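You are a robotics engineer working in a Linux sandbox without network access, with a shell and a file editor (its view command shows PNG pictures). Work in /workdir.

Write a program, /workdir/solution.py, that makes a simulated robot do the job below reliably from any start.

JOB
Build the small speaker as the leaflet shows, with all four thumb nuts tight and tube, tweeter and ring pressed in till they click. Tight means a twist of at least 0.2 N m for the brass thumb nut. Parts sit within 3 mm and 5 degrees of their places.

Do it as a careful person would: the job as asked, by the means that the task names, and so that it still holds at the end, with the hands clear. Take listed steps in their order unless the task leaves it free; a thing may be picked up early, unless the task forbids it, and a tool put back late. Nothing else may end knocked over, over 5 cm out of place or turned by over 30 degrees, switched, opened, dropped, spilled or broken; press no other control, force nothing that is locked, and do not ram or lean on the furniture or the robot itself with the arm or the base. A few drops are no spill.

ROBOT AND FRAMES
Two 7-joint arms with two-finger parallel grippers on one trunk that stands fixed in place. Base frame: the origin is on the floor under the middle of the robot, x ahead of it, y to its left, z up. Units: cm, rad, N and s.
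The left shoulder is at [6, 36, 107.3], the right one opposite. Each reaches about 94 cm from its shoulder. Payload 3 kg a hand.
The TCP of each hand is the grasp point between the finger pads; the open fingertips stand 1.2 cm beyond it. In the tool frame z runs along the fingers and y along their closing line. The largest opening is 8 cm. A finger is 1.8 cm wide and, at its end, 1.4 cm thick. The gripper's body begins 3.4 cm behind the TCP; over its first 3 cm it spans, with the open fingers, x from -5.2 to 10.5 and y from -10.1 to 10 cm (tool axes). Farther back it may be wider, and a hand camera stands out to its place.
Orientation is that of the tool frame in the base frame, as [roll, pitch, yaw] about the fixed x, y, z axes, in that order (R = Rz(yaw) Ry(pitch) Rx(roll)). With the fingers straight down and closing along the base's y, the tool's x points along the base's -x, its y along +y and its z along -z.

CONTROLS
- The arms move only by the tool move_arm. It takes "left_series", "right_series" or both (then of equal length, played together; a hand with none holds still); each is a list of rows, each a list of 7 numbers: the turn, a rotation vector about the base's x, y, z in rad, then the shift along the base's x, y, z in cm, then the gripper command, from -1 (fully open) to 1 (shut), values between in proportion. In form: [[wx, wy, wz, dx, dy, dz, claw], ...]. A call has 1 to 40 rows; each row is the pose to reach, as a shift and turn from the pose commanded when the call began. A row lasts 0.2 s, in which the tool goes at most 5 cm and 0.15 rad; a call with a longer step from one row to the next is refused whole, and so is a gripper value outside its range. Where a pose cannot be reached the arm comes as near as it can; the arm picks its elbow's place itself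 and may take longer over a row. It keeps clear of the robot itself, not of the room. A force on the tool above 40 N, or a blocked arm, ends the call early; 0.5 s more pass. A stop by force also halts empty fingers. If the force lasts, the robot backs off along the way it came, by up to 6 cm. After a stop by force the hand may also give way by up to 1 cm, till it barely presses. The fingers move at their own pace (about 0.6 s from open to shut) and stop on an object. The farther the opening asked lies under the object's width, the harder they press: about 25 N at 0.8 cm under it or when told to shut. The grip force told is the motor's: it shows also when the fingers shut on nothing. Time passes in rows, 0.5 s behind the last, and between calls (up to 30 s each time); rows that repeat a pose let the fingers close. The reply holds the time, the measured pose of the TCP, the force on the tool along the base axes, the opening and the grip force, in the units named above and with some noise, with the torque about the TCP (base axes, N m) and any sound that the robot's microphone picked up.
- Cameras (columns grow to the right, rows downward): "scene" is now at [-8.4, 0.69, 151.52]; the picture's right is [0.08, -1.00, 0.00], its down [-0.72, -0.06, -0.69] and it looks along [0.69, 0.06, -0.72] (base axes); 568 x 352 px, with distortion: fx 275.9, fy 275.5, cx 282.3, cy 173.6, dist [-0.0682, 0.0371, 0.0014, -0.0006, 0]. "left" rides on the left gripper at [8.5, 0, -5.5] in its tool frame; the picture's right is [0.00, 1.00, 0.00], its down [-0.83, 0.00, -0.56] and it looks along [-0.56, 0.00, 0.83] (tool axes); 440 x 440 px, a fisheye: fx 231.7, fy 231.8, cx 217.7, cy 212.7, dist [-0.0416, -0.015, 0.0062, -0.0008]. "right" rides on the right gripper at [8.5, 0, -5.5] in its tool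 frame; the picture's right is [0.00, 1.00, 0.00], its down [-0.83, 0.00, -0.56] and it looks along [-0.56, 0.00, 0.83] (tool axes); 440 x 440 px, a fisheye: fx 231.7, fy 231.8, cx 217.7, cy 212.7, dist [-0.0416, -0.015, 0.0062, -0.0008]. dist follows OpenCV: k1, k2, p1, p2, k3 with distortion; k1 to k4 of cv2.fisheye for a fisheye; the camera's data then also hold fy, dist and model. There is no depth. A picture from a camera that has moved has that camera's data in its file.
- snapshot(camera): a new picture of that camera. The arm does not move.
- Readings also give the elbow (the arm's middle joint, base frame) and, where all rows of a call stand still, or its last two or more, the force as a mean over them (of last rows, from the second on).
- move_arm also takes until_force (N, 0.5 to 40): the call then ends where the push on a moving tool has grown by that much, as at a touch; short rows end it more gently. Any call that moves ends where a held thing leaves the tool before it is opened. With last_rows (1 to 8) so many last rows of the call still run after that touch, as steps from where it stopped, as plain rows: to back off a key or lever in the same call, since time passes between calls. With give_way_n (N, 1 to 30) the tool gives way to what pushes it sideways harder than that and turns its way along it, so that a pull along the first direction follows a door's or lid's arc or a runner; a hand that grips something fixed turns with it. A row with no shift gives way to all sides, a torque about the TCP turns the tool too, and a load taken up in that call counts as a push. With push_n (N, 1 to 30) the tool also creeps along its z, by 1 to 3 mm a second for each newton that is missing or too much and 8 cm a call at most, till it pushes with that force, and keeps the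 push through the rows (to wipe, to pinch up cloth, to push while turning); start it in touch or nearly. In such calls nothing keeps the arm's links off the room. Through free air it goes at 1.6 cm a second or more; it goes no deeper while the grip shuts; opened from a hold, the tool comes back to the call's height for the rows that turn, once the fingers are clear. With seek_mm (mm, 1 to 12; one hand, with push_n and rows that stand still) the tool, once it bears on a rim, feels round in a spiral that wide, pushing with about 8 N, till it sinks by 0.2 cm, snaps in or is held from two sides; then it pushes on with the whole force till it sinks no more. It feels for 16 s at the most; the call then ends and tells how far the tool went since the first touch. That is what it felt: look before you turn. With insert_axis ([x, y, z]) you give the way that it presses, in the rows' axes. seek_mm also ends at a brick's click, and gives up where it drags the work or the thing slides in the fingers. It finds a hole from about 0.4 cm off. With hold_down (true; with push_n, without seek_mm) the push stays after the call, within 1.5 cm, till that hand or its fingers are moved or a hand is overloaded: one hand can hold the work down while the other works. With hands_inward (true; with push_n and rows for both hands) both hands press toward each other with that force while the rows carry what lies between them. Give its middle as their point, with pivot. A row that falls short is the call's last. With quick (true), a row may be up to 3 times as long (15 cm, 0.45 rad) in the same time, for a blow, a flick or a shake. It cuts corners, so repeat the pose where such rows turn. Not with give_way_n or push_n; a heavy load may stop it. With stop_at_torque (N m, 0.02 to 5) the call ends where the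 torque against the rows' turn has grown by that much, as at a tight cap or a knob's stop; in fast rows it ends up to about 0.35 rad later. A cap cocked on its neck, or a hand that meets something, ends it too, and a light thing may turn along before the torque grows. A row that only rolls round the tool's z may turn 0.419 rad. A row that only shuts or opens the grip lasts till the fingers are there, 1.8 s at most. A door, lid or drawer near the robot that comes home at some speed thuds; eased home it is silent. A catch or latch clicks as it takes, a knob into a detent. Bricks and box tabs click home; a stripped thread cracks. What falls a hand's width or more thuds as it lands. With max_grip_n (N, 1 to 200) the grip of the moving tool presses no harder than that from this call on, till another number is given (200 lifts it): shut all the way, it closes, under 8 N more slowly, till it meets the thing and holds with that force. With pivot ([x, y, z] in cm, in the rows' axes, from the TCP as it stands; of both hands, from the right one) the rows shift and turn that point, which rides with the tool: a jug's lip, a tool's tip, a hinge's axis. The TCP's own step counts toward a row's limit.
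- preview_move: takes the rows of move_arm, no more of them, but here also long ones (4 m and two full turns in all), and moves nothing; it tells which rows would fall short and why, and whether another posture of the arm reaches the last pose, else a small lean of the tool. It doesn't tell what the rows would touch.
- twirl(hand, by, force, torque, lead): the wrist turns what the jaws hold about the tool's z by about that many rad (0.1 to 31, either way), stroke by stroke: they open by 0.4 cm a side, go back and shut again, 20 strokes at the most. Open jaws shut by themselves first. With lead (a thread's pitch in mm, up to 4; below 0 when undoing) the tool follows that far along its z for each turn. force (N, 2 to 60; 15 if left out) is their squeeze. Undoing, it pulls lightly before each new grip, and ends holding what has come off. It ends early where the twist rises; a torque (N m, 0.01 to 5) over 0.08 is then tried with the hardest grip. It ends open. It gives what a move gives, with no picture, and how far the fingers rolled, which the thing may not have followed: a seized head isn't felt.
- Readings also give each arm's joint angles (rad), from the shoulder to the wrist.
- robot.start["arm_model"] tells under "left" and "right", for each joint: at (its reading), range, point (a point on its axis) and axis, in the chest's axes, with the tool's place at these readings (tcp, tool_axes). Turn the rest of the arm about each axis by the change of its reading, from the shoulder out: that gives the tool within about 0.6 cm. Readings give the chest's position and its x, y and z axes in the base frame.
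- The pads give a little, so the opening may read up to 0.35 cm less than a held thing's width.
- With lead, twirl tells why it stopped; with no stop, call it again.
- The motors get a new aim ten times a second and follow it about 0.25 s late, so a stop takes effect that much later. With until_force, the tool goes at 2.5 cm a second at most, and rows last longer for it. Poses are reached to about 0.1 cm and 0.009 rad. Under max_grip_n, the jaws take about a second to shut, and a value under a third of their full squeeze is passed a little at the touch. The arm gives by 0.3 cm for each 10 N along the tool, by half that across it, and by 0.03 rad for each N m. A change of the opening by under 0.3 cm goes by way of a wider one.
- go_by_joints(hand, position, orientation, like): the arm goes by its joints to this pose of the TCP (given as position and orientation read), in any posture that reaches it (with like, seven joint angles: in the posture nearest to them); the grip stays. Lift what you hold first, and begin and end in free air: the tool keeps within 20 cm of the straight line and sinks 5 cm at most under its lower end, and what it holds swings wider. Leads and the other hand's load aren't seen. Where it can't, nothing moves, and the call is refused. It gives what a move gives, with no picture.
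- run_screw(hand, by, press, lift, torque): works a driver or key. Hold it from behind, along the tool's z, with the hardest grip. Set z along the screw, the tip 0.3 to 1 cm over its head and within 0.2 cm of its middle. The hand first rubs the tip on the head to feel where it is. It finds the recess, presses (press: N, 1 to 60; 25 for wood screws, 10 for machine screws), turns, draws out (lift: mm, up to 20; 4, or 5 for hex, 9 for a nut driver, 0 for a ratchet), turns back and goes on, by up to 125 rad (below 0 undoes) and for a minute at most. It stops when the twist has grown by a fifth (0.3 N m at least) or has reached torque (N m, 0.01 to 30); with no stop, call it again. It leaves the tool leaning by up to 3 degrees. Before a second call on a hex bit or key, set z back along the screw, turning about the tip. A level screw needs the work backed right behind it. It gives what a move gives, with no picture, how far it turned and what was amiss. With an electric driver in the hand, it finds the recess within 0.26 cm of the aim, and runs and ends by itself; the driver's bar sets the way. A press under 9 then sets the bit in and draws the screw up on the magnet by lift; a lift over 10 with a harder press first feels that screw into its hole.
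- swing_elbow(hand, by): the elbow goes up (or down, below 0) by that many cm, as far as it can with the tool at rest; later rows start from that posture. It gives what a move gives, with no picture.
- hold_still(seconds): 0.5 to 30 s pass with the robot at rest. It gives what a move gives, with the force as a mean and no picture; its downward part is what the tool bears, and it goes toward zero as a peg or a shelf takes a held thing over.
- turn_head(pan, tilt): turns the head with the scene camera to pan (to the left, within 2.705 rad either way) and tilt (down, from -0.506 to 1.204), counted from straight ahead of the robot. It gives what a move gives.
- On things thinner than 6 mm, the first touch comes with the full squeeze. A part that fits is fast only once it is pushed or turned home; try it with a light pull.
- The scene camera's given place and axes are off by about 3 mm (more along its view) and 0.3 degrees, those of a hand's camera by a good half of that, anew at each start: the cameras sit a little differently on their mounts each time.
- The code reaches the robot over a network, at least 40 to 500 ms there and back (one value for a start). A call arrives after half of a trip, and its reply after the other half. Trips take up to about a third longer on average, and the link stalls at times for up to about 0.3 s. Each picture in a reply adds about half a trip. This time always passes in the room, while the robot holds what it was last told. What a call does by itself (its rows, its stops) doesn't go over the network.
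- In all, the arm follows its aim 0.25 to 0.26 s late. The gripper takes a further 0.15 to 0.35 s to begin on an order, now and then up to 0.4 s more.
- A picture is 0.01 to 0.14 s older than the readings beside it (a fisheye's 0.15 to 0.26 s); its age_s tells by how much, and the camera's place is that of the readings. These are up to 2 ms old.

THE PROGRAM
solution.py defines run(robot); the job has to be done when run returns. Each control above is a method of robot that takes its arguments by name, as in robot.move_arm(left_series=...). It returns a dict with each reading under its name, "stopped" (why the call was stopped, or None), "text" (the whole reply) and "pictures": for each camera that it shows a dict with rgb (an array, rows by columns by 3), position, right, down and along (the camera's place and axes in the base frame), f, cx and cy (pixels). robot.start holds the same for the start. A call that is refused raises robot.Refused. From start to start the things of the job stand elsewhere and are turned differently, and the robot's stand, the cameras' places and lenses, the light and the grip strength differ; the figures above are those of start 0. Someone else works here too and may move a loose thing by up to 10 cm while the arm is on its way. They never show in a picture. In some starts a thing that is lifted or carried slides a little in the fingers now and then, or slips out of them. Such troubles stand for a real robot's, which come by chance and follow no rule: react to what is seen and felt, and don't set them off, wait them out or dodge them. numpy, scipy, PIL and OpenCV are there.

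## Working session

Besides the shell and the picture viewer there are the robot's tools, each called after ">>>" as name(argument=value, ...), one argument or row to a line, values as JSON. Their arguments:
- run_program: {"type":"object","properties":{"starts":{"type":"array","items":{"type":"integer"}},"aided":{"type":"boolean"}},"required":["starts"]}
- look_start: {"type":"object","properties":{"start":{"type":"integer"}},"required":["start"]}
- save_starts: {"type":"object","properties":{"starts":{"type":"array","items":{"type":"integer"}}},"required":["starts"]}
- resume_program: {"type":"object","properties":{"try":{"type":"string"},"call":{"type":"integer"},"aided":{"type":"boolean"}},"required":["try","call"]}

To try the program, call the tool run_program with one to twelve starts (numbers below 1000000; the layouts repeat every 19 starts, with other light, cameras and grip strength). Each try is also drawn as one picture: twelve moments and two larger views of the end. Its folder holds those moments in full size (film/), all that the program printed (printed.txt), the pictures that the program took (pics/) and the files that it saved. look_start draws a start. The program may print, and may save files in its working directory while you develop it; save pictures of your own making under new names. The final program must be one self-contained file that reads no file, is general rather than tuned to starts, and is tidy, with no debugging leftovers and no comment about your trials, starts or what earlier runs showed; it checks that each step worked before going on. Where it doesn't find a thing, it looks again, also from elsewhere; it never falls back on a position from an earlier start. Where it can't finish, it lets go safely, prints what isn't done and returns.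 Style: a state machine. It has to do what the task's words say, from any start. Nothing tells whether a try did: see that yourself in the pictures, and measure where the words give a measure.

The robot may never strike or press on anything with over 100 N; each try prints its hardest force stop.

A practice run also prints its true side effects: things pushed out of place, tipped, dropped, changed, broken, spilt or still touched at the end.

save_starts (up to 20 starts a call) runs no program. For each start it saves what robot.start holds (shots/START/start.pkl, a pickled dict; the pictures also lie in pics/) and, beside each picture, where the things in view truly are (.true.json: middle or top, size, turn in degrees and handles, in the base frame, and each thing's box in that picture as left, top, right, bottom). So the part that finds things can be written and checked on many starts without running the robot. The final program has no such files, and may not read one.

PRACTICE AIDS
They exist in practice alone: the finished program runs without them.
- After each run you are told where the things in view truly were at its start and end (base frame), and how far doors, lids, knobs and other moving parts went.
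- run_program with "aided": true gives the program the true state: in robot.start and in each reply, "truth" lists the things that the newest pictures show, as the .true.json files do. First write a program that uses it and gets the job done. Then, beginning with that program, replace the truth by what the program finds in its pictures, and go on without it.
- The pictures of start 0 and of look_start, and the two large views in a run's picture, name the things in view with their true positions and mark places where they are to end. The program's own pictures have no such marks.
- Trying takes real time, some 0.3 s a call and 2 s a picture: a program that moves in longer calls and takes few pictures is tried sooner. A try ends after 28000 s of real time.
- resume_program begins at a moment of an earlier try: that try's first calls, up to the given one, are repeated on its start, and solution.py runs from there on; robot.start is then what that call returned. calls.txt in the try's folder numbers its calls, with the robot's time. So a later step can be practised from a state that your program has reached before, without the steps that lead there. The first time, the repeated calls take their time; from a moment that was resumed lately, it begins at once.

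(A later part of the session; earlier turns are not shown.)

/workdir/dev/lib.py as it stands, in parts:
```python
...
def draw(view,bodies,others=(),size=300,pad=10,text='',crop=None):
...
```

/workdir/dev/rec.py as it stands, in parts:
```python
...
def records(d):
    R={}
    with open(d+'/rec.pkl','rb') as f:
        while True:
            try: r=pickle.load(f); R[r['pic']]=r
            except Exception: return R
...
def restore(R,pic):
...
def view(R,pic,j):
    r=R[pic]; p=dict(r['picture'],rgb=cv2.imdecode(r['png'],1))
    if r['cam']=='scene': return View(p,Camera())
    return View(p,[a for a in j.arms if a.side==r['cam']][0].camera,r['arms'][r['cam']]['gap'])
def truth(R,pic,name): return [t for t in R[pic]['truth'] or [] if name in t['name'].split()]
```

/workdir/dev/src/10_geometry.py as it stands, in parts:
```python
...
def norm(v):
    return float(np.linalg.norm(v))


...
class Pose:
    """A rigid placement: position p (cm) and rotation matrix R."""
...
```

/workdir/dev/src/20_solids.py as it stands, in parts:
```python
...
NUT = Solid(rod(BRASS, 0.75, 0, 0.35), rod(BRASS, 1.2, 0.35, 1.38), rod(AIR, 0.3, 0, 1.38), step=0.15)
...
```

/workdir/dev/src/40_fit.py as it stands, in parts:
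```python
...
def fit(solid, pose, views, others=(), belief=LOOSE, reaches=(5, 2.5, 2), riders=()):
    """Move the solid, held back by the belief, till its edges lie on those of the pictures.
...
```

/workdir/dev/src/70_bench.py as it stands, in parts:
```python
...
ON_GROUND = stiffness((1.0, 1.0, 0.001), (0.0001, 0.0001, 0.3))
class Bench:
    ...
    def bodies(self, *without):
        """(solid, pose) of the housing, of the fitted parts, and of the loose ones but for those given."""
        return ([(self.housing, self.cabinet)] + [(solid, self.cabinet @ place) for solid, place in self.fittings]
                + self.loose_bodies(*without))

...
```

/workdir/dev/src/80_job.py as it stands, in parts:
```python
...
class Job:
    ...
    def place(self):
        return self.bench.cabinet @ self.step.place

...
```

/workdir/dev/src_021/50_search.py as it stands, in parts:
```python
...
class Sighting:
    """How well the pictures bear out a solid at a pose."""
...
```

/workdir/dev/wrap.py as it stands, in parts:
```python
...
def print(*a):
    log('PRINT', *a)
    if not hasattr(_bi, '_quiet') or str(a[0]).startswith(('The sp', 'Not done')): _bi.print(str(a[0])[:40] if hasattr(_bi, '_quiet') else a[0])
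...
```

```bash
cd /workdir; cat dev/wrap.py dev/rec.py dev/tr.sh dev/cut.sh dev/errs.py dev/lib.py dev/ed.py; cat dev/src/30_views.py | head -180
```

```text
# ================================================================ development wrapper (not in the final file)
import pickle as _pickle, time as _time, traceback as _tb, builtins as _bi, resource as _res
np.set_printoptions(precision=2, suppress=True, linewidth=200)
_LOG = [None]
def log(*a):
    _bi.print(*a, file=_LOG[0], flush=True)
def print(*a):
    log('PRINT', *a)
    if not hasattr(_bi, '_quiet') or str(a[0]).startswith(('The sp', 'Not done')): _bi.print(str(a[0])[:40] if hasattr(_bi, '_quiet') else a[0])
def _pr(p): return None if p is None else (p.p, p.R)
def _ps(p): return '%s yaw%.0f tilt%.1f' % (p.p, math.degrees(p.yaw), math.degrees(p.tilt))
class _Proxy:
    def __init__(s, robot): s.r = robot; s.start = {k: v for k, v in robot.start.items() if k != 'truth'}; s.Refused = robot.Refused; s.n = 0; s.pic = 0; s.job = None; s.rec = open('rec.pkl', 'wb'); s.truth = []; s.state = ''
    def dump(s):
        j = s.job; b = j.bench
        return dict(state=s.state, mat=_pr(b.mat), cabinet=_pr(b.cabinet), done=[t.done for t in b.steps], parts=[(p.kind.name, _pr(p.pose)) for p in b.parts], part=b.parts.index(j.part) if j.part in b.parts else None,
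                    arm=j.arm.side, arms={a.side: dict(seat=_pr(a.camera.seat), white=a.camera.white, gap=a.gap, pose=_pr(a.pose), held=_pr(a.held) if a.load else None) for a in j.arms})
    def __getattr__(s, name):
        def f(**k):
            a = s.job.arm
            d = ' '.join('%s[%d]%s' % (x[0], len(v), np.array(v[-1])) if 'series' in x else '%s=%s' % (x, v) for x, v in k.items())
            try: r = getattr(s.r, name)(**k)
            except s.Refused as e: log('   REFUSED', name, d, e); raise
            s.n += 1
            for side in s.job.arms:
                if side.side + '_series' in k: a = side
            T = r.pop('truth', None)
            if r.get('pictures'):
                s.pic += 1; s.truth = T or []
                c, p = next(iter(r['pictures'].items()))
                _pickle.dump(dict(n=s.n, pic=s.pic, cam=c, png=cv2.imencode('.png', np.asarray(p['rgb'], np.uint8))[1], picture={x: v for x, v in p.items() if x != 'rgb'}, truth=T, **s.dump()), s.rec); s.rec.flush()
                log('   %d pic %d %s' % (s.n, s.pic, c))
            elif a.side + '_position' in r:
                g = lambda x: np.array(r[a.side + '_' + x])
                log('   %d t%.0f %s %s -> %s F%s T%.2f gap%.2f/%.0f j7 %.2f %s %s' % (s.n, r['t'], name[:5], d, g('position'), g('force'), g('ft_torque')[2], g('finger_gap'), g('gripper_force'), g('joint angles')[6], 'STOP ' + r['stopped'] if r['stopped'] else '', 'HEARD %s' % r['heard'] if 'heard' in r else ''),
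                    '|'.join(l for l in r['text'].split('\n') if l and not l.startswith(('left', 'right', 't:', 'chest', 'head', 'truth', 'stopped', 'heard')))[:300])
            return r
        return f
def _true(px, name, point):
    n = 'crossover' if name == 'board' else name
    c = [t for t in px.truth if n in t['name'].split()]
    return min(c, key=lambda t: norm(point - t['centre'])) if c else None
def _cmp(px, name, solid, pose):
    m = pose(solid.middle); t = _true(px, name, m)
    return '%s %s' % (name, _ps(pose)) + (' ERR %s tilt %s dyaw %.0f' % (m - t['centre'], t['tilt'], wrap(math.degrees(pose.yaw) - t['yaw'] - 90, 180)) if t else '')
def run(robot):
    _LOG[0] = open('log.txt', 'w'); px = _Proxy(robot); job = px.job = Job(px); depth = [0]
    def spy(name):
        inner = getattr(job, name)
        def f(*a, **k):
            if not depth[0]:
                px.state = name; log('== %s [%s] t%.0f cpu%.0f' % (name, job.step.title if job.step else '', job.readings['t'], _time.process_time()))
            depth[0] += 1
            try: r = inner(*a, **k)
            finally: depth[0] -= 1
            if name == 'sight_part': log('      sight', r, _cmp(px, job.part.kind.name, job.part.kind.solid, job.part.pose) if job.part.pose else '')
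            if name == 'sight_load' and job.arm.load: log('      load', _cmp(px, job.arm.load.kind.name, job.arm.load.kind.solid, job.arm.pose @ job.arm.held), 'held', job.arm.held.p, job.arm.held.axis)
            if name in ('sight_cabinet', 'calibrate_camera'): log('      cab', r, _cmp(px, 'cabinet', CABINET, job.bench.cabinet))
            if name == 'plan_grasp' and r: log('      grasp', r.arm.side, r.pose.p, 'lean,yaw', *np.round(np.append(*r.arm.lean_and_yaw(r.pose))[[0, 1, 3]], 2), 'open %.1f direct %s cost %.2f' % (r.opening, r.direct, r.cost), job.part.kind.name, *([] if r.ready else ['SHIFT', r.shift, 'BLOCK', [b.kind.name for b in r.blockers]]))
            if name in ('survey', 'search'):
                for p in job.bench.parts: log('      part', p.kind.name, p.pose and _ps(p.pose))

            return r
        setattr(job, name, f)
    for name in [n for n, v in vars(Job).items() if callable(v) and n not in ('run', '__init__', 'begin_step')]: spy(name)
    try: job.run()
    except Exception: print(_tb.format_exc()[-900:])
    print('t %.0f calls %d pics %d cpu %.0f mem %.0f' % (job.readings['t'], px.n, px.pic, _time.process_time(), _res.getrusage(0).ru_maxrss / 1e3))
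"""Load what wrap.py recorded: R=records(folder); job,view=restore(R,pic)"""
from lib import *
def records(d):
    R={}
    with open(d+'/rec.pkl','rb') as f:
        while True:
            try: r=pickle.load(f); R[r['pic']]=r
            except Exception: return R
def P_(x): return None if x is None else Pose(*x)
class _Rob: start={s+k:[0,0,0] for s in ("left","right") for k in ("_position","_orientation")}
def restore(R,pic):
    r=R[pic]; j=Job(_Rob()); b=j.bench; b.mat=P_(r['mat']); b.cabinet=P_(r['cabinet'])
    for s,d in zip(b.steps,r['done']): s.done=d
    b.parts=[]
    for n,p in r['parts']: q=Part(KINDS[n]); q.pose=P_(p); b.parts.append(q)
    j.part=None if r['part'] is None else b.parts[r['part']]; j.step=next((s for s in b.steps if not s.done),None)
    for a in j.arms:
        d=r['arms'][a.side]; a.camera.seat=P_(d['seat']); a.camera.white=d['white']; P=P_(d['pose']); Rm=P.R
        j.readings.update({a.side+'_position':P.p,a.side+'_orientation':[math.atan2(Rm[2,1],Rm[2,2]),-math.asin(Rm[2,0]),P.yaw],a.side+'_finger_gap':d['gap']})
        if d['held']: a.held=P_(d['held']); a.load=j.part
        if a.side==r['arm']: j.arm=a
    return j
def view(R,pic,j):
    r=R[pic]; p=dict(r['picture'],rgb=cv2.imdecode(r['png'],1))
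    if r['cam']=='scene': return View(p,Camera())
    return View(p,[a for a in j.arms if a.side==r['cam']][0].camera,r['arms'][r['cam']]['gap'])
def truth(R,pic,name): return [t for t in R[pic]['truth'] or [] if name in t['name'].split()]
#!/bin/bash
# troubles of a run
for d in /workdir/runs/$1_start*; do echo -n "${d##*_}: "; grep PRINT $d/log.txt | cut -c7-70 | sed -E 's/Not done.*/NOT DONE/; s/ the / /g; s/right /R /; s/left /L /; s/ calls.*//' | uniq -c | sed -E 's/^ +1 //; s/^ +//' | tr '\n' ';'; echo " slides $(grep -c '== slide' $d/log.txt) setdowns $(grep -c '== set_down' $d/log.txt) nudges $(grep -c '== nudge' $d/log.txt) seeks $(grep -c seek_mm $d/log.txt) $(grep -o "HEARD [a-z, ]*" $d/log.txt | cut -c7- | tr -d '\n')"; done
#!/bin/bash
# cut.sh run start 'regex' n [skip]
awk "/$3/{c++} c>${5:-0}" /workdir/runs/$1_start$2/log.txt | head -$4 | sed -E 's/ +/ /g; s/\[ /[/g; s/move_ //; s/the force on the tool changed by as much as was asked/force/; s/until_force/uf/; s/-?0\. /0 /g; s/ T-?0\.0[0-4]//' | cut -c1-${W:-190}
import re,glob,sys,collections,numpy as np
np.set_printoptions(precision=2,suppress=True,linewidth=200)
D=collections.defaultdict(list)
for f in glob.glob('/workdir/runs/%s_*/log.txt'%sys.argv[1]):
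    seen=set()
    for l in open(f):
        if l.startswith('=='): st=l.split()[1]; step=re.search(r'\[(.*)\]',l)[1]
        m=re.match(r'\s+(sight|load|cab) (?:True |None )?(\w+) .*ERR \[(.*?)\]',l)
        if m and (step,st,m[1]) not in seen:
            seen.add((step,st,m[1])); D[m[1],m[2],st if m[1]!='cab' else st+':'+(step.split() or [''])[-1]*(st=='carry')].append(np.array(m[3].split(),float))
for k in sorted(D): A=np.array(D[k]); print(*k,len(A),A.mean(0),A.std(0),abs(A).max(0))
import glob as _g, pickle, time
exec(compile(''.join(open(f).read() for f in sorted(_g.glob('/workdir/dev/src/*.py'))),'SRC','exec'))
np.set_printoptions(precision=3,suppress=True,linewidth=200)
from scipy.spatial.transform import Rotation
from mont import mont
def draw(view,bodies,others=(),size=300,pad=10,text='',crop=None):
    T=[Trace(view,s,p,others).measure(2) for s,p in bodies]
    px=view.project(bodies[0][1](bodies[0][0].creases[0])); px=np.clip(px,0,view.rgb.shape[1::-1]); c=(px.min(0)+px.max(0))/2; h=(px.max(0)-px.min(0)).max()/2+pad
    if crop: c=np.array(crop[:2]);h=crop[2]
    k=size/2/h*(-1 if view.fisheye else 1); M=np.array([[k,0,size/2-k*c[0]],[0,k,size/2-k*c[1]]])
    im=cv2.warpAffine((255*(view.rgb[:,:,::-1]/255)**0.75).astype(np.uint8),M,(size,size),flags=cv2.INTER_CUBIC)
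    for t in T:
        for q,s in zip(t.pixels@M[:,:2].T+M[:,2],t.support()):
            u,v=int(round(q[0])),int(round(q[1]))
            if 0<=u<size and 0<=v<size: im[v:v+2,u:u+1]=(0,255,0) if s>0.4 else (255,0,255)
    cv2.putText(im,text,(2,11),0,0.4,(0,255,255))
    return im
import glob
def sub(a,b,n=1):
    hit=[f for f in glob.glob('/workdir/dev/src/*.py') if a in open(f).read()]
    assert len(hit)>=1,('NOT FOUND',a[:70])
    tot=sum(open(f).read().count(a) for f in hit); assert n==0 or tot==n,('COUNT',tot,a[:70])
    for f in hit: s=open(f).read().replace(a,b); open(f,'w').write(s)
def span(a,z,b):
    hit=[f for f in glob.glob('/workdir/dev/src/*.py') if a in open(f).read()]
    assert len(hit)==1,('FILES',hit,a[:70]); s=open(hit[0]).read(); assert s.count(a)==1,('MANY',a[:70])
    i=s.index(a); j=s.index(z,i+len(a)) if z else len(s); open(hit[0],'w').write(s[:i]+b+s[j:])
# ---------------------------------------------------------------- pictures

CAMERA_PITCH = math.atan2(8.5, 12.5)
CAMERA_MOUNT = Pose([8.5, 0, -5.5], turn(-EY * CAMERA_PITCH) @ turn(UP * math.pi / 2))

VIVID = (BLUE, RED, TEAL, BRASS, ORANGE, OCHRE, YELLOW)
# Mean and spread of each stuff's tones (see View.raw_tones).
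TONES = {
    WOOD: ((4.6, 0.195, 0.355), (0.45, 0.03, 0.045)), STEEL: ((4.85, 0.01, 0.03), (0.35, 0.035, 0.06)),
    WHITE: ((5.2, 0.02, 0.06), (0.22, 0.02, 0.025)), BLACK: ((3.78, 0.0, 0.0), (0.19, 0.035, 0.04)),
    BLUE: ((4.25, -0.18, -0.15), (0.3, 0.035, 0.035)), RED: ((4.52, 0.77, 0.25), (0.25, 0.07, 0.045)),
    TEAL: ((4.34, -0.27, -0.04), (0.28, 0.045, 0.03)), BRASS: ((4.66, 0.255, 0.95), (0.35, 0.045, 0.17)),
    ORANGE: ((4.8, 0.44, 0.85), (0.28, 0.05, 0.2)), GREY: ((4.2, -0.01, 0.0), (0.42, 0.03, 0.045)),
    OCHRE: ((4.55, 0.24, 0.65), (0.3, 0.03, 0.09)), YELLOW: ((4.85, 0.19, 1.08), (0.28, 0.03, 0.17)),
    COPPER: ((4.1, 0.66, 0.95), (0.25, 0.12, 0.25)), FELT: ((4.38, -0.015, -0.01), (0.22, 0.022, 0.022)),
    PINE: ((4.8, 0.145, 0.315), (0.28, 0.025, 0.035)),
}


def sample(image, pixels, smooth=cv2.INTER_LINEAR):
    """The image's values at an array of (column, row) places."""
    places = pixels.reshape(-1, 2).astype(np.float32)
    padded = np.resize(places, (len(places) // 1024 + 1, 1024, 2)) if len(places) else np.zeros((1, 1, 2), np.float32)
    values = cv2.remap(image, padded, None, smooth)
    return values.reshape(-1, *image.shape[2:])[:len(places)].reshape(*pixels.shape[:-1], *image.shape[2:])


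def look_up(layers, layer, pixels):
    rows, columns = layers.shape[1:]
    places = (pixels + 0.5).astype(np.int32)
    return layers[layer, places[..., 1].clip(0, rows - 1), places[..., 0].clip(0, columns - 1)]


class Camera:
    """What has been learnt of one camera: how it sits on its mount, and its colour cast."""

    def __init__(self):
        self.seat = Pose()
        self.white = np.zeros(3)
        self.masks = {}


class View:
    """One picture with its geometry."""

    def __init__(self, picture, camera, gap=None):
        self.camera = camera
        self.rgb = np.asarray(picture["rgb"], np.uint8)
        u, _, vt = np.linalg.svd(np.array([picture["right"], picture["down"], picture["along"]], float).T)
        self.told = Pose(picture["position"], u @ vt)
        self.tool = self.told @ CAMERA_MOUNT.inverse()
        self.focus = np.array([picture["f"], picture.get("fy", picture["f"])], float)
        self.centre = np.array([picture["cx"], picture["cy"]], float)
        self.k = np.append(np.array(picture.get("dist", []), float), np.zeros(5))
        self.fisheye = picture.get("model") == "fisheye"
        self.free = self._free_pixels(gap)
        self._slopes = None
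        self._odds = None
        self._gaps = None

    @property
    def pose(self):
        return self.told @ self.camera.seat

    def _distort(self, q):
        k = self.k
        if self.fisheye:
            r = np.hypot(q[..., 0], q[..., 1]) + 1e-12
            t = np.minimum(np.arctan2(r, q[..., 2]), 1.5)
            s = t * t
            return q[..., :2] * (t * (1 + s * (k[0] + s * (k[1] + s * (k[2] + s * k[3])))) / r)[..., None]
        x, y = (np.clip(q[..., i] / np.maximum(q[..., 2], 1e-3), -2, 2) for i in (0, 1))
        s = x * x + y * y
        g = 1 + s * (k[0] + s * (k[1] + s * k[4]))
        return np.stack([x * g + 2 * k[2] * x * y + k[3] * (s + 2 * x * x),
                         y * g + k[2] * (s + 2 * y * y) + 2 * k[3] * x * y], -1)

    def project(self, points):
        return self._distort(self.pose.local(points)) * self.focus + self.centre

    def _own_rays(self, pixels):
        goal = (np.asarray(pixels, float) - self.centre) / self.focus
        m = goal.copy()
        for _ in range(7):
            t = np.linalg.norm(m, axis=-1, keepdims=True) + 1e-12
            q = np.concatenate([m * np.sin(t) / t, np.cos(t)] if self.fisheye else [m, 1 + 0 * t], -1)
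            m += goal - self._distort(q)
        return unit(q)

    def rays(self, pixels):
        return self._own_rays(pixels) @ self.pose.R.T

    def _free_pixels(self, gap):
        """1 where the picture shows the room, 0 on the robot's own hand and outside the lens."""
        key = None if gap is None else round(gap * 5)
        if key not in self.camera.masks:
            rows, columns = self.rgb.shape[:2]
            free = np.zeros((rows, columns), np.uint8)
            free[3:-3, 3:-3] = 1
            if gap is not None:
                pixels = np.stack(np.meshgrid(np.arange(0.5, columns, 2), np.arange(0.5, rows, 2)), -1)
                rays = self._own_rays(pixels).reshape(-1, 3)
                depth, _ = Solid(*hand_blocks(gap)[:10]).cast(CAMERA_MOUNT.p, rays @ CAMERA_MOUNT.R.T)
                clear = (np.isinf(depth) & (rays[:, 2] > 0.5)).reshape(pixels.shape[:2]).astype(np.uint8)
                free &= cv2.erode(cv2.resize(clear, (columns, rows)), np.ones((11, 11), np.uint8))
            self.camera.masks[key] = free
        return self.camera.masks[key]

    def shows(self, points, others=()):
        """Which of the points are in the picture and not hidden by the other (solid, pose) pairs."""
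        seen = sample(self.free, self.project(points), cv2.INTER_NEAREST) > 0
        eye = self.pose.p
        far = np.linalg.norm(points - eye, axis=1)
        rays = (points - eye) / far[:, None]
        for solid, pose in others:
            middle = pose(solid.middle) - eye
            along = np.clip(rays @ middle, 0, far)
            near = seen & (np.linalg.norm(rays * along[:, None] - middle, axis=1) < solid.radius)
            if near.any():
                seen[near] = solid.cast(pose.local(eye), rays[near] @ pose.R)[0] > far[near] - 0.3
        return seen

    @property
    def slopes(self):
        """Gradients of linear light along the columns and the rows, and the light itself."""
        if self._slopes is None:
            light = cv2.GaussianBlur((self.rgb.astype(np.float32) / 255) ** 2.2, (0, 0), 0.6)
            light = cv2.transform(light, np.array([[0.35, 0.5, 0.15], [1, -1, 0], [0.5, 0.5, -1]]))
            self._slopes = [cv2.Scharr(light, cv2.CV_32F, *order, scale=1 / 32) for order in ((1, 0), (0, 1))]
            self._slopes.append(light[..., 0] + 0.01)
        return self._slopes

    def raw_tones(self):
        """Log brightness, red over green, and green over blue."""
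        r, g, b = cv2.split(np.log(cv2.GaussianBlur(self.rgb.astype(np.float32), (0, 0), 0.7) + 12))
        return cv2.merge([(r + g) / 2, r - g, g - b])

    @property
    def odds(self):
        """For each stuff and pixel, how far the colour speaks for it against the background: -100 to 100."""
        if self._odds is None:
            tones = cv2.split(self.raw_tones() - self.camera.white.astype(np.float32))

            def likeness(stuff):
                mean, spread = TONES[stuff]
                return -3 * np.log1p(sum(((t - m) / s) ** 2 for t, m, s in zip(tones, mean, spread)) / 5)

            rest = np.maximum.reduce([likeness(stuff) for stuff in (FELT, PINE, WOOD, WHITE)])
            self._odds = np.zeros((len(TONES) + 1, *self.free.shape), np.int8)
            for stuff in TONES:
                self._odds[stuff] = np.clip(likeness(stuff) - np.maximum(rest, -4.5) + 0.5, -2, 2) * 50 * self.free
        return self._odds

    @property
    def gaps(self):
        """For each of eight directions and each pixel, the distance to the nearest such edge, in quarter pixels."""
        if self._gaps is None:
            gx, gy, light = self.slopes
            gain = (3000 / light ** 0.75)[..., None]
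            edges = cv2.Canny((gx * gain).astype(np.int16), (gy * gain).astype(np.int16), 55, 90, L2gradient=True) > 0
            doubled = np.arctan2(2 * (gx * gy).sum(2), (gx * gx - gy * gy).sum(2))
            self._gaps = np.zeros((8, *edges.shape), np.uint8)
            for k in range(8):
                chosen = edges & (np.cos(doubled - k * math.pi / 4) > 0.72)
                far = cv2.distanceTransform((~chosen).astype(np.uint8), cv2.DIST_L2, 3)
                self._gaps[k] = np.where(self.free, np.minimum(far * 4, 254), 255)
        return self._gaps
```

```bash
cd /workdir; dev/tr.sh 025 | cut -c1-220 | head -80
```

```text
start0: R pad: pad cannot be drawn to its place;2 R pad: pad is not where it was;R pad: pad cannot be drawn to its place;R pad: fingertips missed pad;2 R pad: pad cannot be drawn to its place;L woofer: woofer is not wher
start1: R woofer: woofer slipped out of fingers;R woofer: woofer is not where it was;9 R woofer: woofer cannot be gripped as it lies;NOT DONE;t 692; slides 3 setdowns 3 nudges 0 seeks 0 
start10: L woofer: woofer is not where it was;R woofer: woofer slipped out of fingers;R front nut: part does not sit in its place;R front nut: nut slipped out of fingers;R front nut: nut is not where it was;R rear nut: n
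start11: L gasket: woofer is not where it was;R front nut: part does not sit in its place;10 R front nut: nut does not find its stud;NOT DONE;t 1030; slides 0 setdowns 4 nudges 2 seeks 10 
start13: board: board slipped out of fingers;board: board is not where it was;R front nut: part does not sit in its place;4 R front nut: nut does not find its stud;R front nut: nut slipped out of fingers;5 R front nut: n
start14: 4 tube: tube is not where it was;The speaker is built.;t 1129; slides 5 setdowns 1 nudges 0 seeks 1 snap snap snap 
start15: The speaker is built.;t 1208; slides 8 setdowns 2 nudges 1 seeks 3 snap snap snap 
start16: 2 R pad: pad cannot be drawn to its place;R front nut: part does not sit in its place;10 R front nut: nut does not find its stud;NOT DONE;t 1079; slides 3 setdowns 3 nudges 4 seeks 10 
start18: R front nut: part does not sit in its place;3 R front nut: nut does not find its stud;7 R front nut: part does not sit in its place;NOT DONE;t 1033; slides 3 setdowns 2 nudges 0 seeks 4 
start5: R front nut: part does not sit in its place;3 R front nut: nut does not find its stud;7 R front nut: part does not sit in its place;NOT DONE;t 1035; slides 3 setdowns 4 nudges 2 seeks 4 
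start6: 2 L pad: pad cannot be drawn to its place;R front nut: part does not sit in its place;10 R front nut: nut does not find its stud;NOT DONE;t 1290; slides 9 setdowns 4 nudges 3 seeks 11 
start8: R front nut: part does not sit in its place;10 R front nut: nut does not find its stud;NOT DONE;t 1034; slides 4 setdowns 3 nudges 0 seeks 10 
```

```bash
cd /workdir; for s in 8 5 11; do echo START $s; W=200 dev/cut.sh 025 $s '== tighten \[right front' 22; done
```

```text
START 8
== tighten [right front nut] t569 cpu33
 262 t573 r[11][0 0 3.45 0 0.02 0.06 0.16] max_grip_n=200 -> [70.35 -12.74 85.5 ] F[0.2 -0.6 0.6] gap3.40/0 j7 -1.99 
 263 t574 r[1][0 0 0 0 0 0 1.] -> [70.37 -12.75 85.52] F[-0.4 -0.5 -0.2] gap2.39/41 j7 -1.98 
 264 t577 r[18][0 0 -1.25 0 0 0 1. ] stop_at_torque=0.27 -> [70.4 -12.77 85.52] F[-1.1 -0.3 2.1] T-0.22 gap2.26/41 j7 -1.54 STOP stopped in row 9 (right hand): the torque grew by the amount asked; the
 265 t579 r[18][0 0 -1.25 0 0 0 1. ] stop_at_torque=0.27 -> [70.4 -12.77 85.52] F[-1.3 0.2 0.2] T-0.24 gap2.26/40 j7 -1.51 STOP stopped in row 3 (right hand): the torque grew by the amount asked; the 
 266 t580 r[18][0 0 -1.25 0 0 0 1. ] stop_at_torque=0.27 -> [70.4 -12.77 85.52] F[1.4 2. -0.2] T-0.26 gap2.26/41 j7 -1.49 STOP stopped in row 2 (right hand): the torque grew by the amount asked; the c
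 267 t581 r[1][0 0 0 0 0 0 0.16] -> [70.4 -12.77 85.52] F[0.2 0.2 -0.4] gap3.33/0 j7 -1.49 
== check [right front nut] t581 cpu33
 268 t583 r[2][0 0 0.01 0 0 2.21 0.16] -> [70.39 -12.73 87.79] F[0.3 0.1 0 ] gap3.33/0 j7 -1.51 
 269 t585 r[6][0 0 0 -1.62 2.73 5.47 -1. ] -> [68.77 -10.03 93.33] F[-1.5 -0.1 0.4] gap7.98/0 j7 -1.49 
 270 pic 65 right
 cab True cabinet [74.16 -4.03 73.77] yaw1 tilt0.0 ERR [-0.14 0.17 -0.03] tilt 0 dyaw 0
 271 t588 r[11][0 0 -0.85 3.08 2.15 0.97 -1. ] -> [71.85 -7.9 94.14] F[0.3 0.3 -0.5] gap7.98/0 j7 -0.69 
 272 pic 66 right
 cab True cabinet [74.19 -4.04 73.77] yaw1 tilt0.0 ERR [-0.11 0.16 -0.03] tilt 0 dyaw 0
 sight True nut [70.35 -12.49 83.82] yaw2 tilt9.9 ERR [-0.05 0.19 -0.1 ] tilt 0 dyaw 40
PRINT right front nut: the part does not sit in its place
== recover [right front nut] t588 cpu34
 273 t591 r[3][0 0 0 0 -0.02 2.93 -1. ] -> [71.82 -7.85 97.08] F[0.2 0.2 -0.5] gap7.98/0 j7 -0.70 
== choose [right front nut] t591 cpu34
 grasp right [82.82 -43.49 74.53] lean,yaw 0.01 -0.03 -1.59 open 4.2 direct True cost 0.15 nut
== locate [right front nut] t591 cpu35
START 5
== tighten [right front nut] t644 cpu69
 321 t647 r[12][0 0 3.88 0.08 -0.04 0.11 0.16] max_grip_n=200 -> [71.73 -16.83 85.59] F[0.7 0.8 0 ] gap3.37/0 j7 -1.94 
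 322 t648 r[1][0 0 0 0 0 0 1.] -> [71.75 -16.89 85.62] F[-0.7 -0.1 1. ] T0.08 gap2.28/32 j7 -1.94 
 323 t650 r[18][0 0 -1.25 0 0 0 1. ] stop_at_torque=0.27 -> [71.77 -16.9 85.62] F[-1.4 -0.3 0.3] gap2.27/32 j7 -1.68 STOP stopped in row 5 (right hand): the torque grew by the amount asked; the comman
 324 t651 r[18][0 0 -1.25 0 0 0 1. ] stop_at_torque=0.27 -> [71.77 -16.91 85.62] F[-0.9 0 0.5] T-0.16 gap2.27/32 j7 -1.66 STOP stopped in row 2 (right hand): the torque grew by the amount asked; the c
 325 t652 r[18][0 0 -1.25 0 0 0 1. ] stop_at_torque=0.27 -> [71.78 -16.92 85.62] F[0.2 -0.1 0.6] T-0.16 gap2.27/31 j7 -1.64 STOP stopped in row 2 (right hand): the torque grew by the amount asked; the
 326 t654 r[1][0 0 0 0 0 0 0.16] -> [71.78 -16.92 85.61] F[-0.4 1. 0.4] gap3.35/0 j7 -1.66 
== check [right front nut] t654 cpu69
 327 t655 r[2][0 0 0.01 0 0 2.15 0.16] -> [71.75 -16.9 87.79] F[-0.7 0 -0.3] gap3.35/0 j7 -1.67 
 328 t657 r[6][0 0 0 -1.92 2.18 5.49 -1. ] -> [69.84 -14.66 93.28] F[-1. -0.3 0.3] gap8.00/0 j7 -1.65 
 329 pic 76 right
 cab True cabinet [75.57 -8.32 73.81] yaw2 tilt0.0 ERR [-0.03 -0.02 0.01] tilt 0 dyaw -0
 330 t661 r[12][0 0 -1.08 3.81 2.29 1. -1. ] -> [73.71 -12.42 94.26] F[0.4 0.5 -0.4] gap8.00/0 j7 -0.67 
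 331 pic 77 right
 cab True cabinet [75.56 -8.32 73.81] yaw2 tilt0.0 ERR [-0.04 -0.02 0.01] tilt 0 dyaw -0
 sight True nut [71.74 -16.63 83.83] yaw2 tilt11.7 ERR [-0.03 0.13 -0.1 ] tilt 0 dyaw 31
PRINT right front nut: the part does not sit in its place
== recover [right front nut] t661 cpu70
 332 t662 r[3][0 0 0 0.04 0 3. -1. ] -> [73.7 -12.5 97.33] F[-0.3 -0.8 0 ] gap8.00/0 j7 -0.68 
== choose [right front nut] t662 cpu70
 grasp right [73.6 -33.54 75.27] lean,yaw 0.1 -0.13 0.67 open 4.2 direct True cost 0.34 nut
== locate [right front nut] t662 cpu70
START 11
== tighten [right front nut] t572 cpu49
 265 t574 r[4][0 0 -0.47 0.06 -0.03 0.04 0.16] max_grip_n=200 -> [67.51 -16.18 85.69] F[-0.5 -0.5 0.2] gap3.38/0 j7 -1.81 
 266 t576 r[1][0 0 0 0 0 0 1.] -> [67.47 -16.2 85.73] F[-1.3 -0.7 -0.2] gap2.41/21 j7 -1.82 
 267 t578 r[18][0 0 -1.25 0 0 0 1. ] stop_at_torque=0.27 -> [67.47 -16.22 85.69] F[-0.7 -0.3 1. ] T-0.17 gap2.29/21 j7 -1.42 STOP stopped in row 7 (right hand): the torque grew by the amount asked; th
 268 t579 r[18][0 0 -1.25 0 0 0 1. ] stop_at_torque=0.27 -> [67.48 -16.24 85.69] F[0.1 0.4 0.1] T-0.16 gap2.26/22 j7 -1.38 STOP stopped in row 3 (right hand): the torque grew by the amount asked; the 
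 269 t581 r[18][0 0 -1.25 0 0 0 1. ] stop_at_torque=0.27 -> [67.49 -16.26 85.69] F[-1.3 0.3 0.2] T-0.19 gap2.27/21 j7 -1.35 STOP stopped in row 3 (right hand): the torque grew by the amount asked; the
 270 t582 r[1][0 0 0 0 0 0 0.16] -> [67.49 -16.26 85.69] F[1.2 0.3 0.3] gap3.37/0 j7 -1.36 
== check [right front nut] t582 cpu49
 271 t583 r[2][0 0 0.01 0 0 2.1 0.16] -> [67.52 -16.21 87.88] F[0.3 -0.6 0.1] gap3.37/0 j7 -1.38 
 272 t585 r[6][0 0 0 -1.54 2.69 5.46 -1. ] -> [65.93 -13.43 93.26] F[-0.9 0.5 -0.1] gap7.99/0 j7 -1.37 
 273 pic 68 right
 cab True cabinet [71.58 -7.66 73.83] yaw0 tilt0.0 ERR [0.08 -0.06 0.03] tilt 0 dyaw 0
 274 t589 r[11][0 0 -0.88 3.25 2.04 1.01 -1. ] -> [69.08 -11.5 94.27] F[1. 0.2 -0.8] gap7.99/0 j7 -0.56 
 275 pic 69 right
 cab True cabinet [71.58 -7.67 73.83] yaw0 tilt0.0 ERR [0.08 -0.07 0.03] tilt 0 dyaw 0
 sight True nut [67.39 -15.83 83.88] yaw-0 tilt13.8 ERR [0.02 0.11 -0.05] tilt 0 dyaw 83
PRINT right front nut: the part does not sit in its place
== recover [right front nut] t589 cpu50
 276 t591 r[3][0 0 0 -0.09 -0.02 2.98 -1. ] -> [69.08 -11.57 97.26] F[-1.1 0.7 -0.4] gap7.99/0 j7 -0.58 
== choose [right front nut] t591 cpu50
 grasp right [45.24 -25.37 74.76] lean,yaw 0.04 0.12 0.06 open 4.2 direct True cost 0.58 nut
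== locate [right front nut] t591 cpu50
```

```bash
cd /workdir; grep -h "stop_at_torque" runs/025_start8/log.txt | grep STOP | cut -c1-420; echo; for s in 14 15 0; do grep -h "stop_at_torque" runs/025_start$s/log.txt | grep -E "STOP|=0.27" | sed -E 's/ +/ /g; s/move_ //; s/\(.* hand\): the torque grew by the amount asked//; s/stop_at_torque/sat/; s/-> \[[^]]*\]//' | cut -c1-150; done
```

```text
   261 t569 move_ r[14][-0.  -0.  -4.9  0.   0.   0.   1. ] max_grip_n=15 stop_at_torque=0.12 -> [ 70.38 -12.76  85.49] F[-2.1 -1.9 -0.2] T0.03 gap2.28/12 j7 1.16 STOP stopped in row 14 (right hand): the torque grew by the amount asked; the commanded pose is now the measured one  
   264 t577 move_ r[18][-0.   -0.   -1.25  0.    0.    0.    1.  ] stop_at_torque=0.27 -> [ 70.4  -12.77  85.52] F[-1.1 -0.3  2.1] T-0.22 gap2.26/41 j7 -1.54 STOP stopped in row 9 (right hand): the torque grew by the amount asked; the commanded pose is now the measured one  
   265 t579 move_ r[18][-0.   -0.   -1.25  0.    0.    0.    1.  ] stop_at_torque=0.27 -> [ 70.4  -12.77  85.52] F[-1.3  0.2  0.2] T-0.24 gap2.26/40 j7 -1.51 STOP stopped in row 3 (right hand): the torque grew by the amount asked; the commanded pose is now the measured one  
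   266 t580 move_ r[18][-0.   -0.   -1.25  0.    0.    0.    1.  ] stop_at_torque=0.27 -> [ 70.4  -12.77  85.52] F[ 1.4  2.  -0.2] T-0.26 gap2.26/41 j7 -1.49 STOP stopped in row 2 (right hand): the torque grew by the amount asked; the commanded pose is now the measured one  

 259 t521 r[14][-0. -0. -4.9 0. 0. 0. 1. ] max_grip_n=15 sat=0.12  F[ 1.3 0. -0.5] T0.08 gap2.31/12 j7 1.43 STOP stopped in row 14 ; the commanded pos
 262 t527 r[18][-0. -0. -1.25 0. 0. 0. 1. ] sat=0.27  F[-1. -2.6 1.9] T-0.16 gap2.40/44 j7 -1.67 STOP stopped in row 4 ; the commanded pose is now the
 263 t528 r[18][-0. -0. -1.25 0. 0. 0. 1. ] sat=0.27  F[-3.3 -2.2 2.1] T-0.03 gap2.39/44 j7 -1.65 STOP stopped in row 2 ; the commanded pose is now th
 264 t529 r[18][-0. -0. -1.25 0. 0. 0. 1. ] sat=0.27  F[1.1 3.2 0.3] T-0.01 gap2.35/44 j7 -1.65 STOP stopped in row 2 ; the commanded pose is now the 
 302 t637 r[14][-0. -0. -4.9 0. 0. 0. 1. ] max_grip_n=15 sat=0.12  F[-1.5 0.5 0.1] T-0.06 gap2.33/13 j7 1.25 STOP stopped in row 14 ; the commanded po
 305 t645 r[18][-0. -0. -1.25 0. 0. 0. 1. ] sat=0.27  F[ 0. -0.7 -1.4] T-0.25 gap2.25/45 j7 -1.44 STOP stopped in row 9 ; the commanded pose is now th
 306 t646 r[18][-0. -0. -1.25 0. 0. 0. 1. ] sat=0.27  F[ 0.4 0.2 -0.5] T-0.14 gap2.25/44 j7 -1.43 STOP stopped in row 2 ; the commanded pose is now th
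 307 t647 r[18][-0. -0. -1.25 0. 0. 0. 1. ] sat=0.27  F[-0.3 -0.8 -0.8] T-0.18 gap2.25/44 j7 -1.42 STOP stopped in row 2 ; the commanded pose is now t
 344 t751 l[14][-0. -0. -4.9 0. 0. 0. 1. ] max_grip_n=15 sat=0.12  F[-1.2 -0.2 -0.4] T-0.08 gap2.30/13 j7 -3.17 STOP stopped in row 14 ; the commanded
 347 t757 l[18][-0. -0. -1.25 0. 0. 0. 1. ] sat=0.27  F[-0.9 1.3 0.6] T-0.06 gap2.38/44 j7 -0.03 STOP stopped in row 3 ; the commanded pose is now the
 348 t758 l[18][-0. -0. -1.25 0. 0. 0. 1. ] sat=0.27  F[0.6 0.3 0.1] T-0.01 gap2.38/44 j7 -0.07 STOP stopped in row 3 ; the commanded pose is now the 
 349 t759 l[18][-0. -0. -1.25 0. 0. 0. 1. ] sat=0.27  F[-0.1 1.2 0.8] T-0.05 gap2.40/44 j7 -0.09 STOP stopped in row 2 ; the commanded pose is now the
 404 t904 r[14][-0. -0. -4.9 0. 0. 0. 1. ] max_grip_n=15 sat=0.12  F[ 0. -1. 0.7] T-0.07 gap2.30/13 j7 1.70 STOP stopped in row 14 ; the commanded pos
 407 t912 r[18][-0. -0. -1.25 0. 0. 0. 1. ] sat=0.27  F[-0.2 1.9 0.8] T-0.08 gap2.23/44 j7 -1.91 STOP stopped in row 4 ; the commanded pose is now the
 408 t913 r[18][-0. -0. -1.25 0. 0. 0. 1. ] sat=0.27  F[ 0.4 0.1 -0.1] T-0.13 gap2.23/44 j7 -1.87 STOP stopped in row 3 ; the commanded pose is now th
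 409 t914 r[18][-0. -0. -1.25 0. 0. 0. 1. ] sat=0.27  F[-0.3 0.4 0.1] T-0.19 gap2.23/44 j7 -1.84 STOP stopped in row 2 ; the commanded pose is now the
 311 t647 r[14][-0. -0. -4.9 0. 0. 0. 1. ] max_grip_n=15 sat=0.12  F[-0.2 -0.7 0.6] T-0.15 gap2.29/13 j7 1.74 STOP stopped in row 14 ; the commanded p
 314 t655 r[18][-0. -0. -1.25 0. 0. 0. 1. ] sat=0.27  F[-0.1 0.6 -0.3] T-0.13 gap2.26/42 j7 -1.72 STOP stopped in row 5 ; the commanded pose is now th
 315 t656 r[18][-0. -0. -1.25 0. 0. 0. 1. ] sat=0.27  F[ 0. 1.9 -0.3] T-0.09 gap2.26/42 j7 -1.71 STOP stopped in row 2 ; the commanded pose is now the
 316 t657 r[18][-0. -0. -1.25 0. 0. 0. 1. ] sat=0.27  F[-1.2 -0.5 1.3] T-0.07 gap2.26/42 j7 -1.69 STOP stopped in row 2 ; the commanded pose is now th
 372 t804 r[14][-0. -0. -4.9 0. 0. 0. 1. ] max_grip_n=15 sat=0.12  F[ 0.1 -0.8 -0.6] T-0.10 gap2.31/12 j7 1.61 STOP stopped in row 14 ; the commanded 
 375 t811 r[18][-0. -0. -1.25 0. 0. 0. 1. ] sat=0.27  F[-0.7 0.4 0.1] T-0.15 gap2.25/42 j7 -1.99 STOP stopped in row 4 ; the commanded pose is now the
 376 t812 r[18][-0. -0. -1.25 0. 0. 0. 1. ] sat=0.27  F[ 0.3 -0.3 -0.2] T-0.16 gap2.25/42 j7 -1.95 STOP stopped in row 3 ; the commanded pose is now t
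 377 t813 r[18][-0. -0. -1.25 0. 0. 0. 1. ] sat=0.27  F[0.3 0.4 0.6] T-0.16 gap2.25/42 j7 -1.92 STOP stopped in row 2 ; the commanded pose is now the 
 418 t928 l[14][-0. -0. -4.9 0. 0. 0. 1. ] max_grip_n=15 sat=0.12  F[1.1 2.3 0.8] T0.00 gap2.29/12 j7 1.26 STOP stopped in row 4 ; the commanded pose 
 421 t935 l[18][-0. -0. -1.25 0. 0. 0. 1. ] sat=0.27  F[0.3 1.4 0.4] T-0.18 gap2.24/42 j7 0.40 STOP stopped in row 7 ; the commanded pose is now the m
 422 t936 l[18][-0. -0. -1.25 0. 0. 0. 1. ] sat=0.27  F[0.3 0.5 0.7] T-0.14 gap2.24/42 j7 0.37 STOP stopped in row 2 ; the commanded pose is now the m
 423 t937 l[18][-0. -0. -1.25 0. 0. 0. 1. ] sat=0.27  F[ 1.7 -1.2 -0.2] T-0.20 gap2.24/42 j7 0.35 STOP stopped in row 2 ; the commanded pose is now th
 467 t1059 l[14][-0. -0. -4.9 0. 0. 0. 1. ] max_grip_n=15 sat=0.12  F[-0.9 -0.1 0.6] T0.16 gap2.31/12 j7 1.25 STOP stopped in row 4 ; the commanded po
 470 t1064 l[18][-0. -0. -1.25 0. 0. 0. 1. ] sat=0.27  F[0.6 1.3 0.4] T-0.12 gap2.24/42 j7 0.44 STOP stopped in row 5 ; the commanded pose is now the 
 471 t1065 l[18][-0. -0. -1.25 0. 0. 0. 1. ] sat=0.27  F[0.2 0.6 1.5] T-0.15 gap2.24/42 j7 0.40 STOP stopped in row 3 ; the commanded pose is now the 
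 472 t1066 l[18][-0. -0. -1.25 0. 0. 0. 1. ] sat=0.27  F[-0.2 0. -0.2] T-0.18 gap2.28/42 j7 0.37 STOP stopped in row 2 ; the commanded pose is now the
 414 t789 r[14][-0. -0. -4.9 0. 0. 0. 1. ] max_grip_n=15 sat=0.12  F[-2.5 0.9 0.7] T0.03 gap2.30/15 j7 1.45 STOP stopped in row 14 ; the commanded pos
 417 t797 r[18][-0. -0. -1.25 0. 0. 0. 1. ] sat=0.27  F[0.4 1.4 0.6] T-0.23 gap2.28/25 j7 -1.18 STOP stopped in row 12 ; the commanded pose is now the
 418 t798 r[18][-0. -0. -1.25 0. 0. 0. 1. ] sat=0.27  F[-1.5 -1.1 1.5] T-0.22 gap2.28/25 j7 -1.16 STOP stopped in row 2 ; the commanded pose is now th
 419 t799 r[18][-0. -0. -1.25 0. 0. 0. 1. ] sat=0.27  F[ 1.5 1.1 -0.7] T-0.21 gap2.28/25 j7 -1.14 STOP stopped in row 2 ; the commanded pose is now th
 480 t940 r[14][-0. -0. -4.9 0. 0. 0. 1. ] max_grip_n=15 sat=0.12  F[-0.2 2. 0.5] T0.19 gap2.32/12 j7 -2.59 STOP stopped in row 3 ; the commanded pose
 483 t944 r[18][-0. -0. -1.25 0. 0. 0. 1. ] sat=0.27  F[-0.2 -0.5 0.5] T-0.23 gap2.26/25 j7 -1.92 STOP stopped in row 2 ; the commanded pose is now th
 484 t945 r[18][-0. -0. -1.25 0. 0. 0. 1. ] sat=0.27  F[ 1.1 -0.3 0.5] T-0.17 gap2.26/25 j7 -1.90 STOP stopped in row 2 ; the commanded pose is now th
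 485 t946 r[18][-0. -0. -1.25 0. 0. 0. 1. ] sat=0.27  F[ 0.1 1.8 -0.2] T0.00 gap2.26/25 j7 -1.88 STOP stopped in row 2 ; the commanded pose is now the
 525 t1049 r[14][-0. -0. -4.9 0. 0. 0. 1. ] max_grip_n=15 sat=0.12  F[ 0.1 -0.4 -0.4] T-0.15 gap2.29/15 j7 1.62 STOP stopped in row 14 ; the commanded
 528 t1055 r[18][-0. -0. -1.25 0. 0. 0. 1. ] sat=0.27  F[ 0.1 -1. -0.2] T-0.21 gap2.27/25 j7 -1.88 STOP stopped in row 4 ; the commanded pose is now t
 529 t1056 r[18][-0. -0. -1.25 0. 0. 0. 1. ] sat=0.27  F[-0.2 -0.9 0.7] T-0.22 gap2.27/26 j7 -1.83 STOP stopped in row 3 ; the commanded pose is now t
 530 t1057 r[18][-0. -0. -1.25 0. 0. 0. 1. ] sat=0.27  F[-0.3 -0.8 0.1] T-0.20 gap2.27/25 j7 -1.81 STOP stopped in row 2 ; the commanded pose is now t
 570 t1162 l[14][-0. -0. -4.9 0. 0. 0. 1. ] max_grip_n=15 sat=0.12  F[-0.1 -1. 0.1] T0.10 gap2.27/15 j7 -2.47 STOP stopped in row 14 ; the commanded p
 573 t1168 l[18][-0. -0. -1.25 0. 0. 0. 1. ] sat=0.27  F[0.1 1. 1. ] T-0.03 gap2.37/25 j7 0.90 STOP stopped in row 3 ; the commanded pose is now the m
 574 t1170 l[18][-0. -0. -1.25 0. 0. 0. 1. ] sat=0.27  F[0. 0.2 0.6] T0.00 gap2.37/25 j7 0.87 STOP stopped in row 2 ; the commanded pose is now the me
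 575 t1170 l[18][-0. -0. -1.25 0. 0. 0. 1. ] sat=0.27  F[ 0.1 0.9 -0.2] T-0.01 gap2.37/26 j7 0.85 STOP stopped in row 2 ; the commanded pose is now th
 613 t1275 l[14][-0. -0. -4.9 0. 0. 0. 1. ] max_grip_n=15 sat=0.12  F[ 0.5 1.7 -0.1] T0.00 gap2.29/13 j7 1.33 STOP stopped in row 4 ; the commanded po
 616 t1281 l[18][-0. -0. -1.25 0. 0. 0. 1. ] sat=0.27  F[-0.5 0.5 -0.1] T-0.18 gap2.28/25 j7 0.50 STOP stopped in row 7 ; the commanded pose is now th
 617 t1282 l[18][-0. -0. -1.25 0. 0. 0. 1. ] sat=0.27  F[0.3 0.2 0. ] T-0.24 gap2.28/25 j7 0.46 STOP stopped in row 3 ; the commanded pose is now the 
 618 t1283 l[18][-0. -0. -1.25 0. 0. 0. 1. ] sat=0.27  F[-1.2 0.7 0.9] T-0.09 gap2.28/25 j7 0.44 STOP stopped in row 2 ; the commanded pose is now the
```

```bash
cd /workdir; ls runs | sed 's/_start.*//' | uniq -c | tail -8; ls dev; cat dev/mk.sh
```

```text
      1 018
      3 019
      3 020
     12 021
      1 022
      1 023
      1 024
     12 025
a.py
b.py
build.py
cal.pkl
cal.py
cam.py
collect.py
cut.sh
data.py
ed.py
errs.py
fake.py
fakes.sh
fp.pkl
lib.py
mk.sh
mont.py
moves.py
parts.py
rec.py
src
src_021
t.py
t_cab.py
t_cab2.py
t_close.py
t_dbg.py
t_far.py
t_pad.py
t_survey.py
tab.py
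tr.sh
wrap.py
x1.py
x2.py
x3.py
x4.py
x5.py
x6.py
x7.py
x8.py
xA.py
xB.py
x_base.py
xlib.py
#!/bin/bash
# experiment build: mk.sh script.py
cd /workdir/dev; cat src/[1-6]*.py xlib.py $1 > ../solution.py
```

```bash
cd /workdir/dev; cat > t_nut.py <<'E'
from rec import *
import sys
ims=[]
for s,pics in ((8,(65,66)),(5,(76,77)),(11,(68,69))):
    R=records('/workdir/runs/025_start%d'%s)
    for pic in pics:
        j=restore(R,pic); v=view(R,pic,j)
        t=min(truth(R,pic,'nut'),key=lambda t:norm(t['centre']-j.place.p))
        P=Pose(np.array(t['centre'])-NUT.middle)
        S=Sighting(NUT,P,[v],j.bench.bodies(j.part))
        F=fit(NUT,j.place,[v],j.bench.bodies(j.part),ON_GROUND,(9,5,3,2)); S2=Sighting(NUT,F,[v],j.bench.bodies(j.part))
        print(s,pic,t['centre'],t.get('size'),'true %.2f %.2f'%(S.edges,S.colour),'fit',F.p-P.p,'%.2f %.2f %.2f'%(S2.edges,S2.colour,S2.shown))
        ims.append(draw(v,[(NUT,P)],size=330,pad=14,text='%d %d'%(s,pic)))
cv2.imwrite('/tmp/m.png',np.vstack([np.hstack(ims[0::2]),np.hstack(ims[1::2])]))
E
OMP_NUM_THREADS=1 python t_nut.py
```

```text
8 65 [70.4, -12.8, 84.6] [2.5, 2.5, 1.4] true 0.43 0.88 fit [-0.057  0.064 -0.056] 0.54 0.91 0.98
8 66 [70.4, -12.8, 84.6] [2.5, 2.5, 1.4] true 0.39 0.96 fit [-0.049  0.074 -0.056] 0.67 0.97 0.99
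5 76 [71.8, -16.9, 84.6] [2.5, 2.5, 1.4] true 0.50 0.90 fit [ 0.036 -0.02  -0.024] 0.52 0.89 0.98
5 77 [71.8, -16.9, 84.6] [2.5, 2.5, 1.4] true 0.64 0.97 fit [ 0.004 -0.009 -0.024] 0.67 0.97 0.98
11 68 [67.4, -16.1, 84.6] [2.5, 2.5, 1.4] true 0.43 0.88 fit [ 0.049 -0.077  0.003] 0.53 0.88 0.98
11 69 [67.4, -16.1, 84.6] [2.5, 2.5, 1.4] true 0.47 0.93 fit [ 0.038 -0.061  0.003] 0.63 0.95 0.99
```

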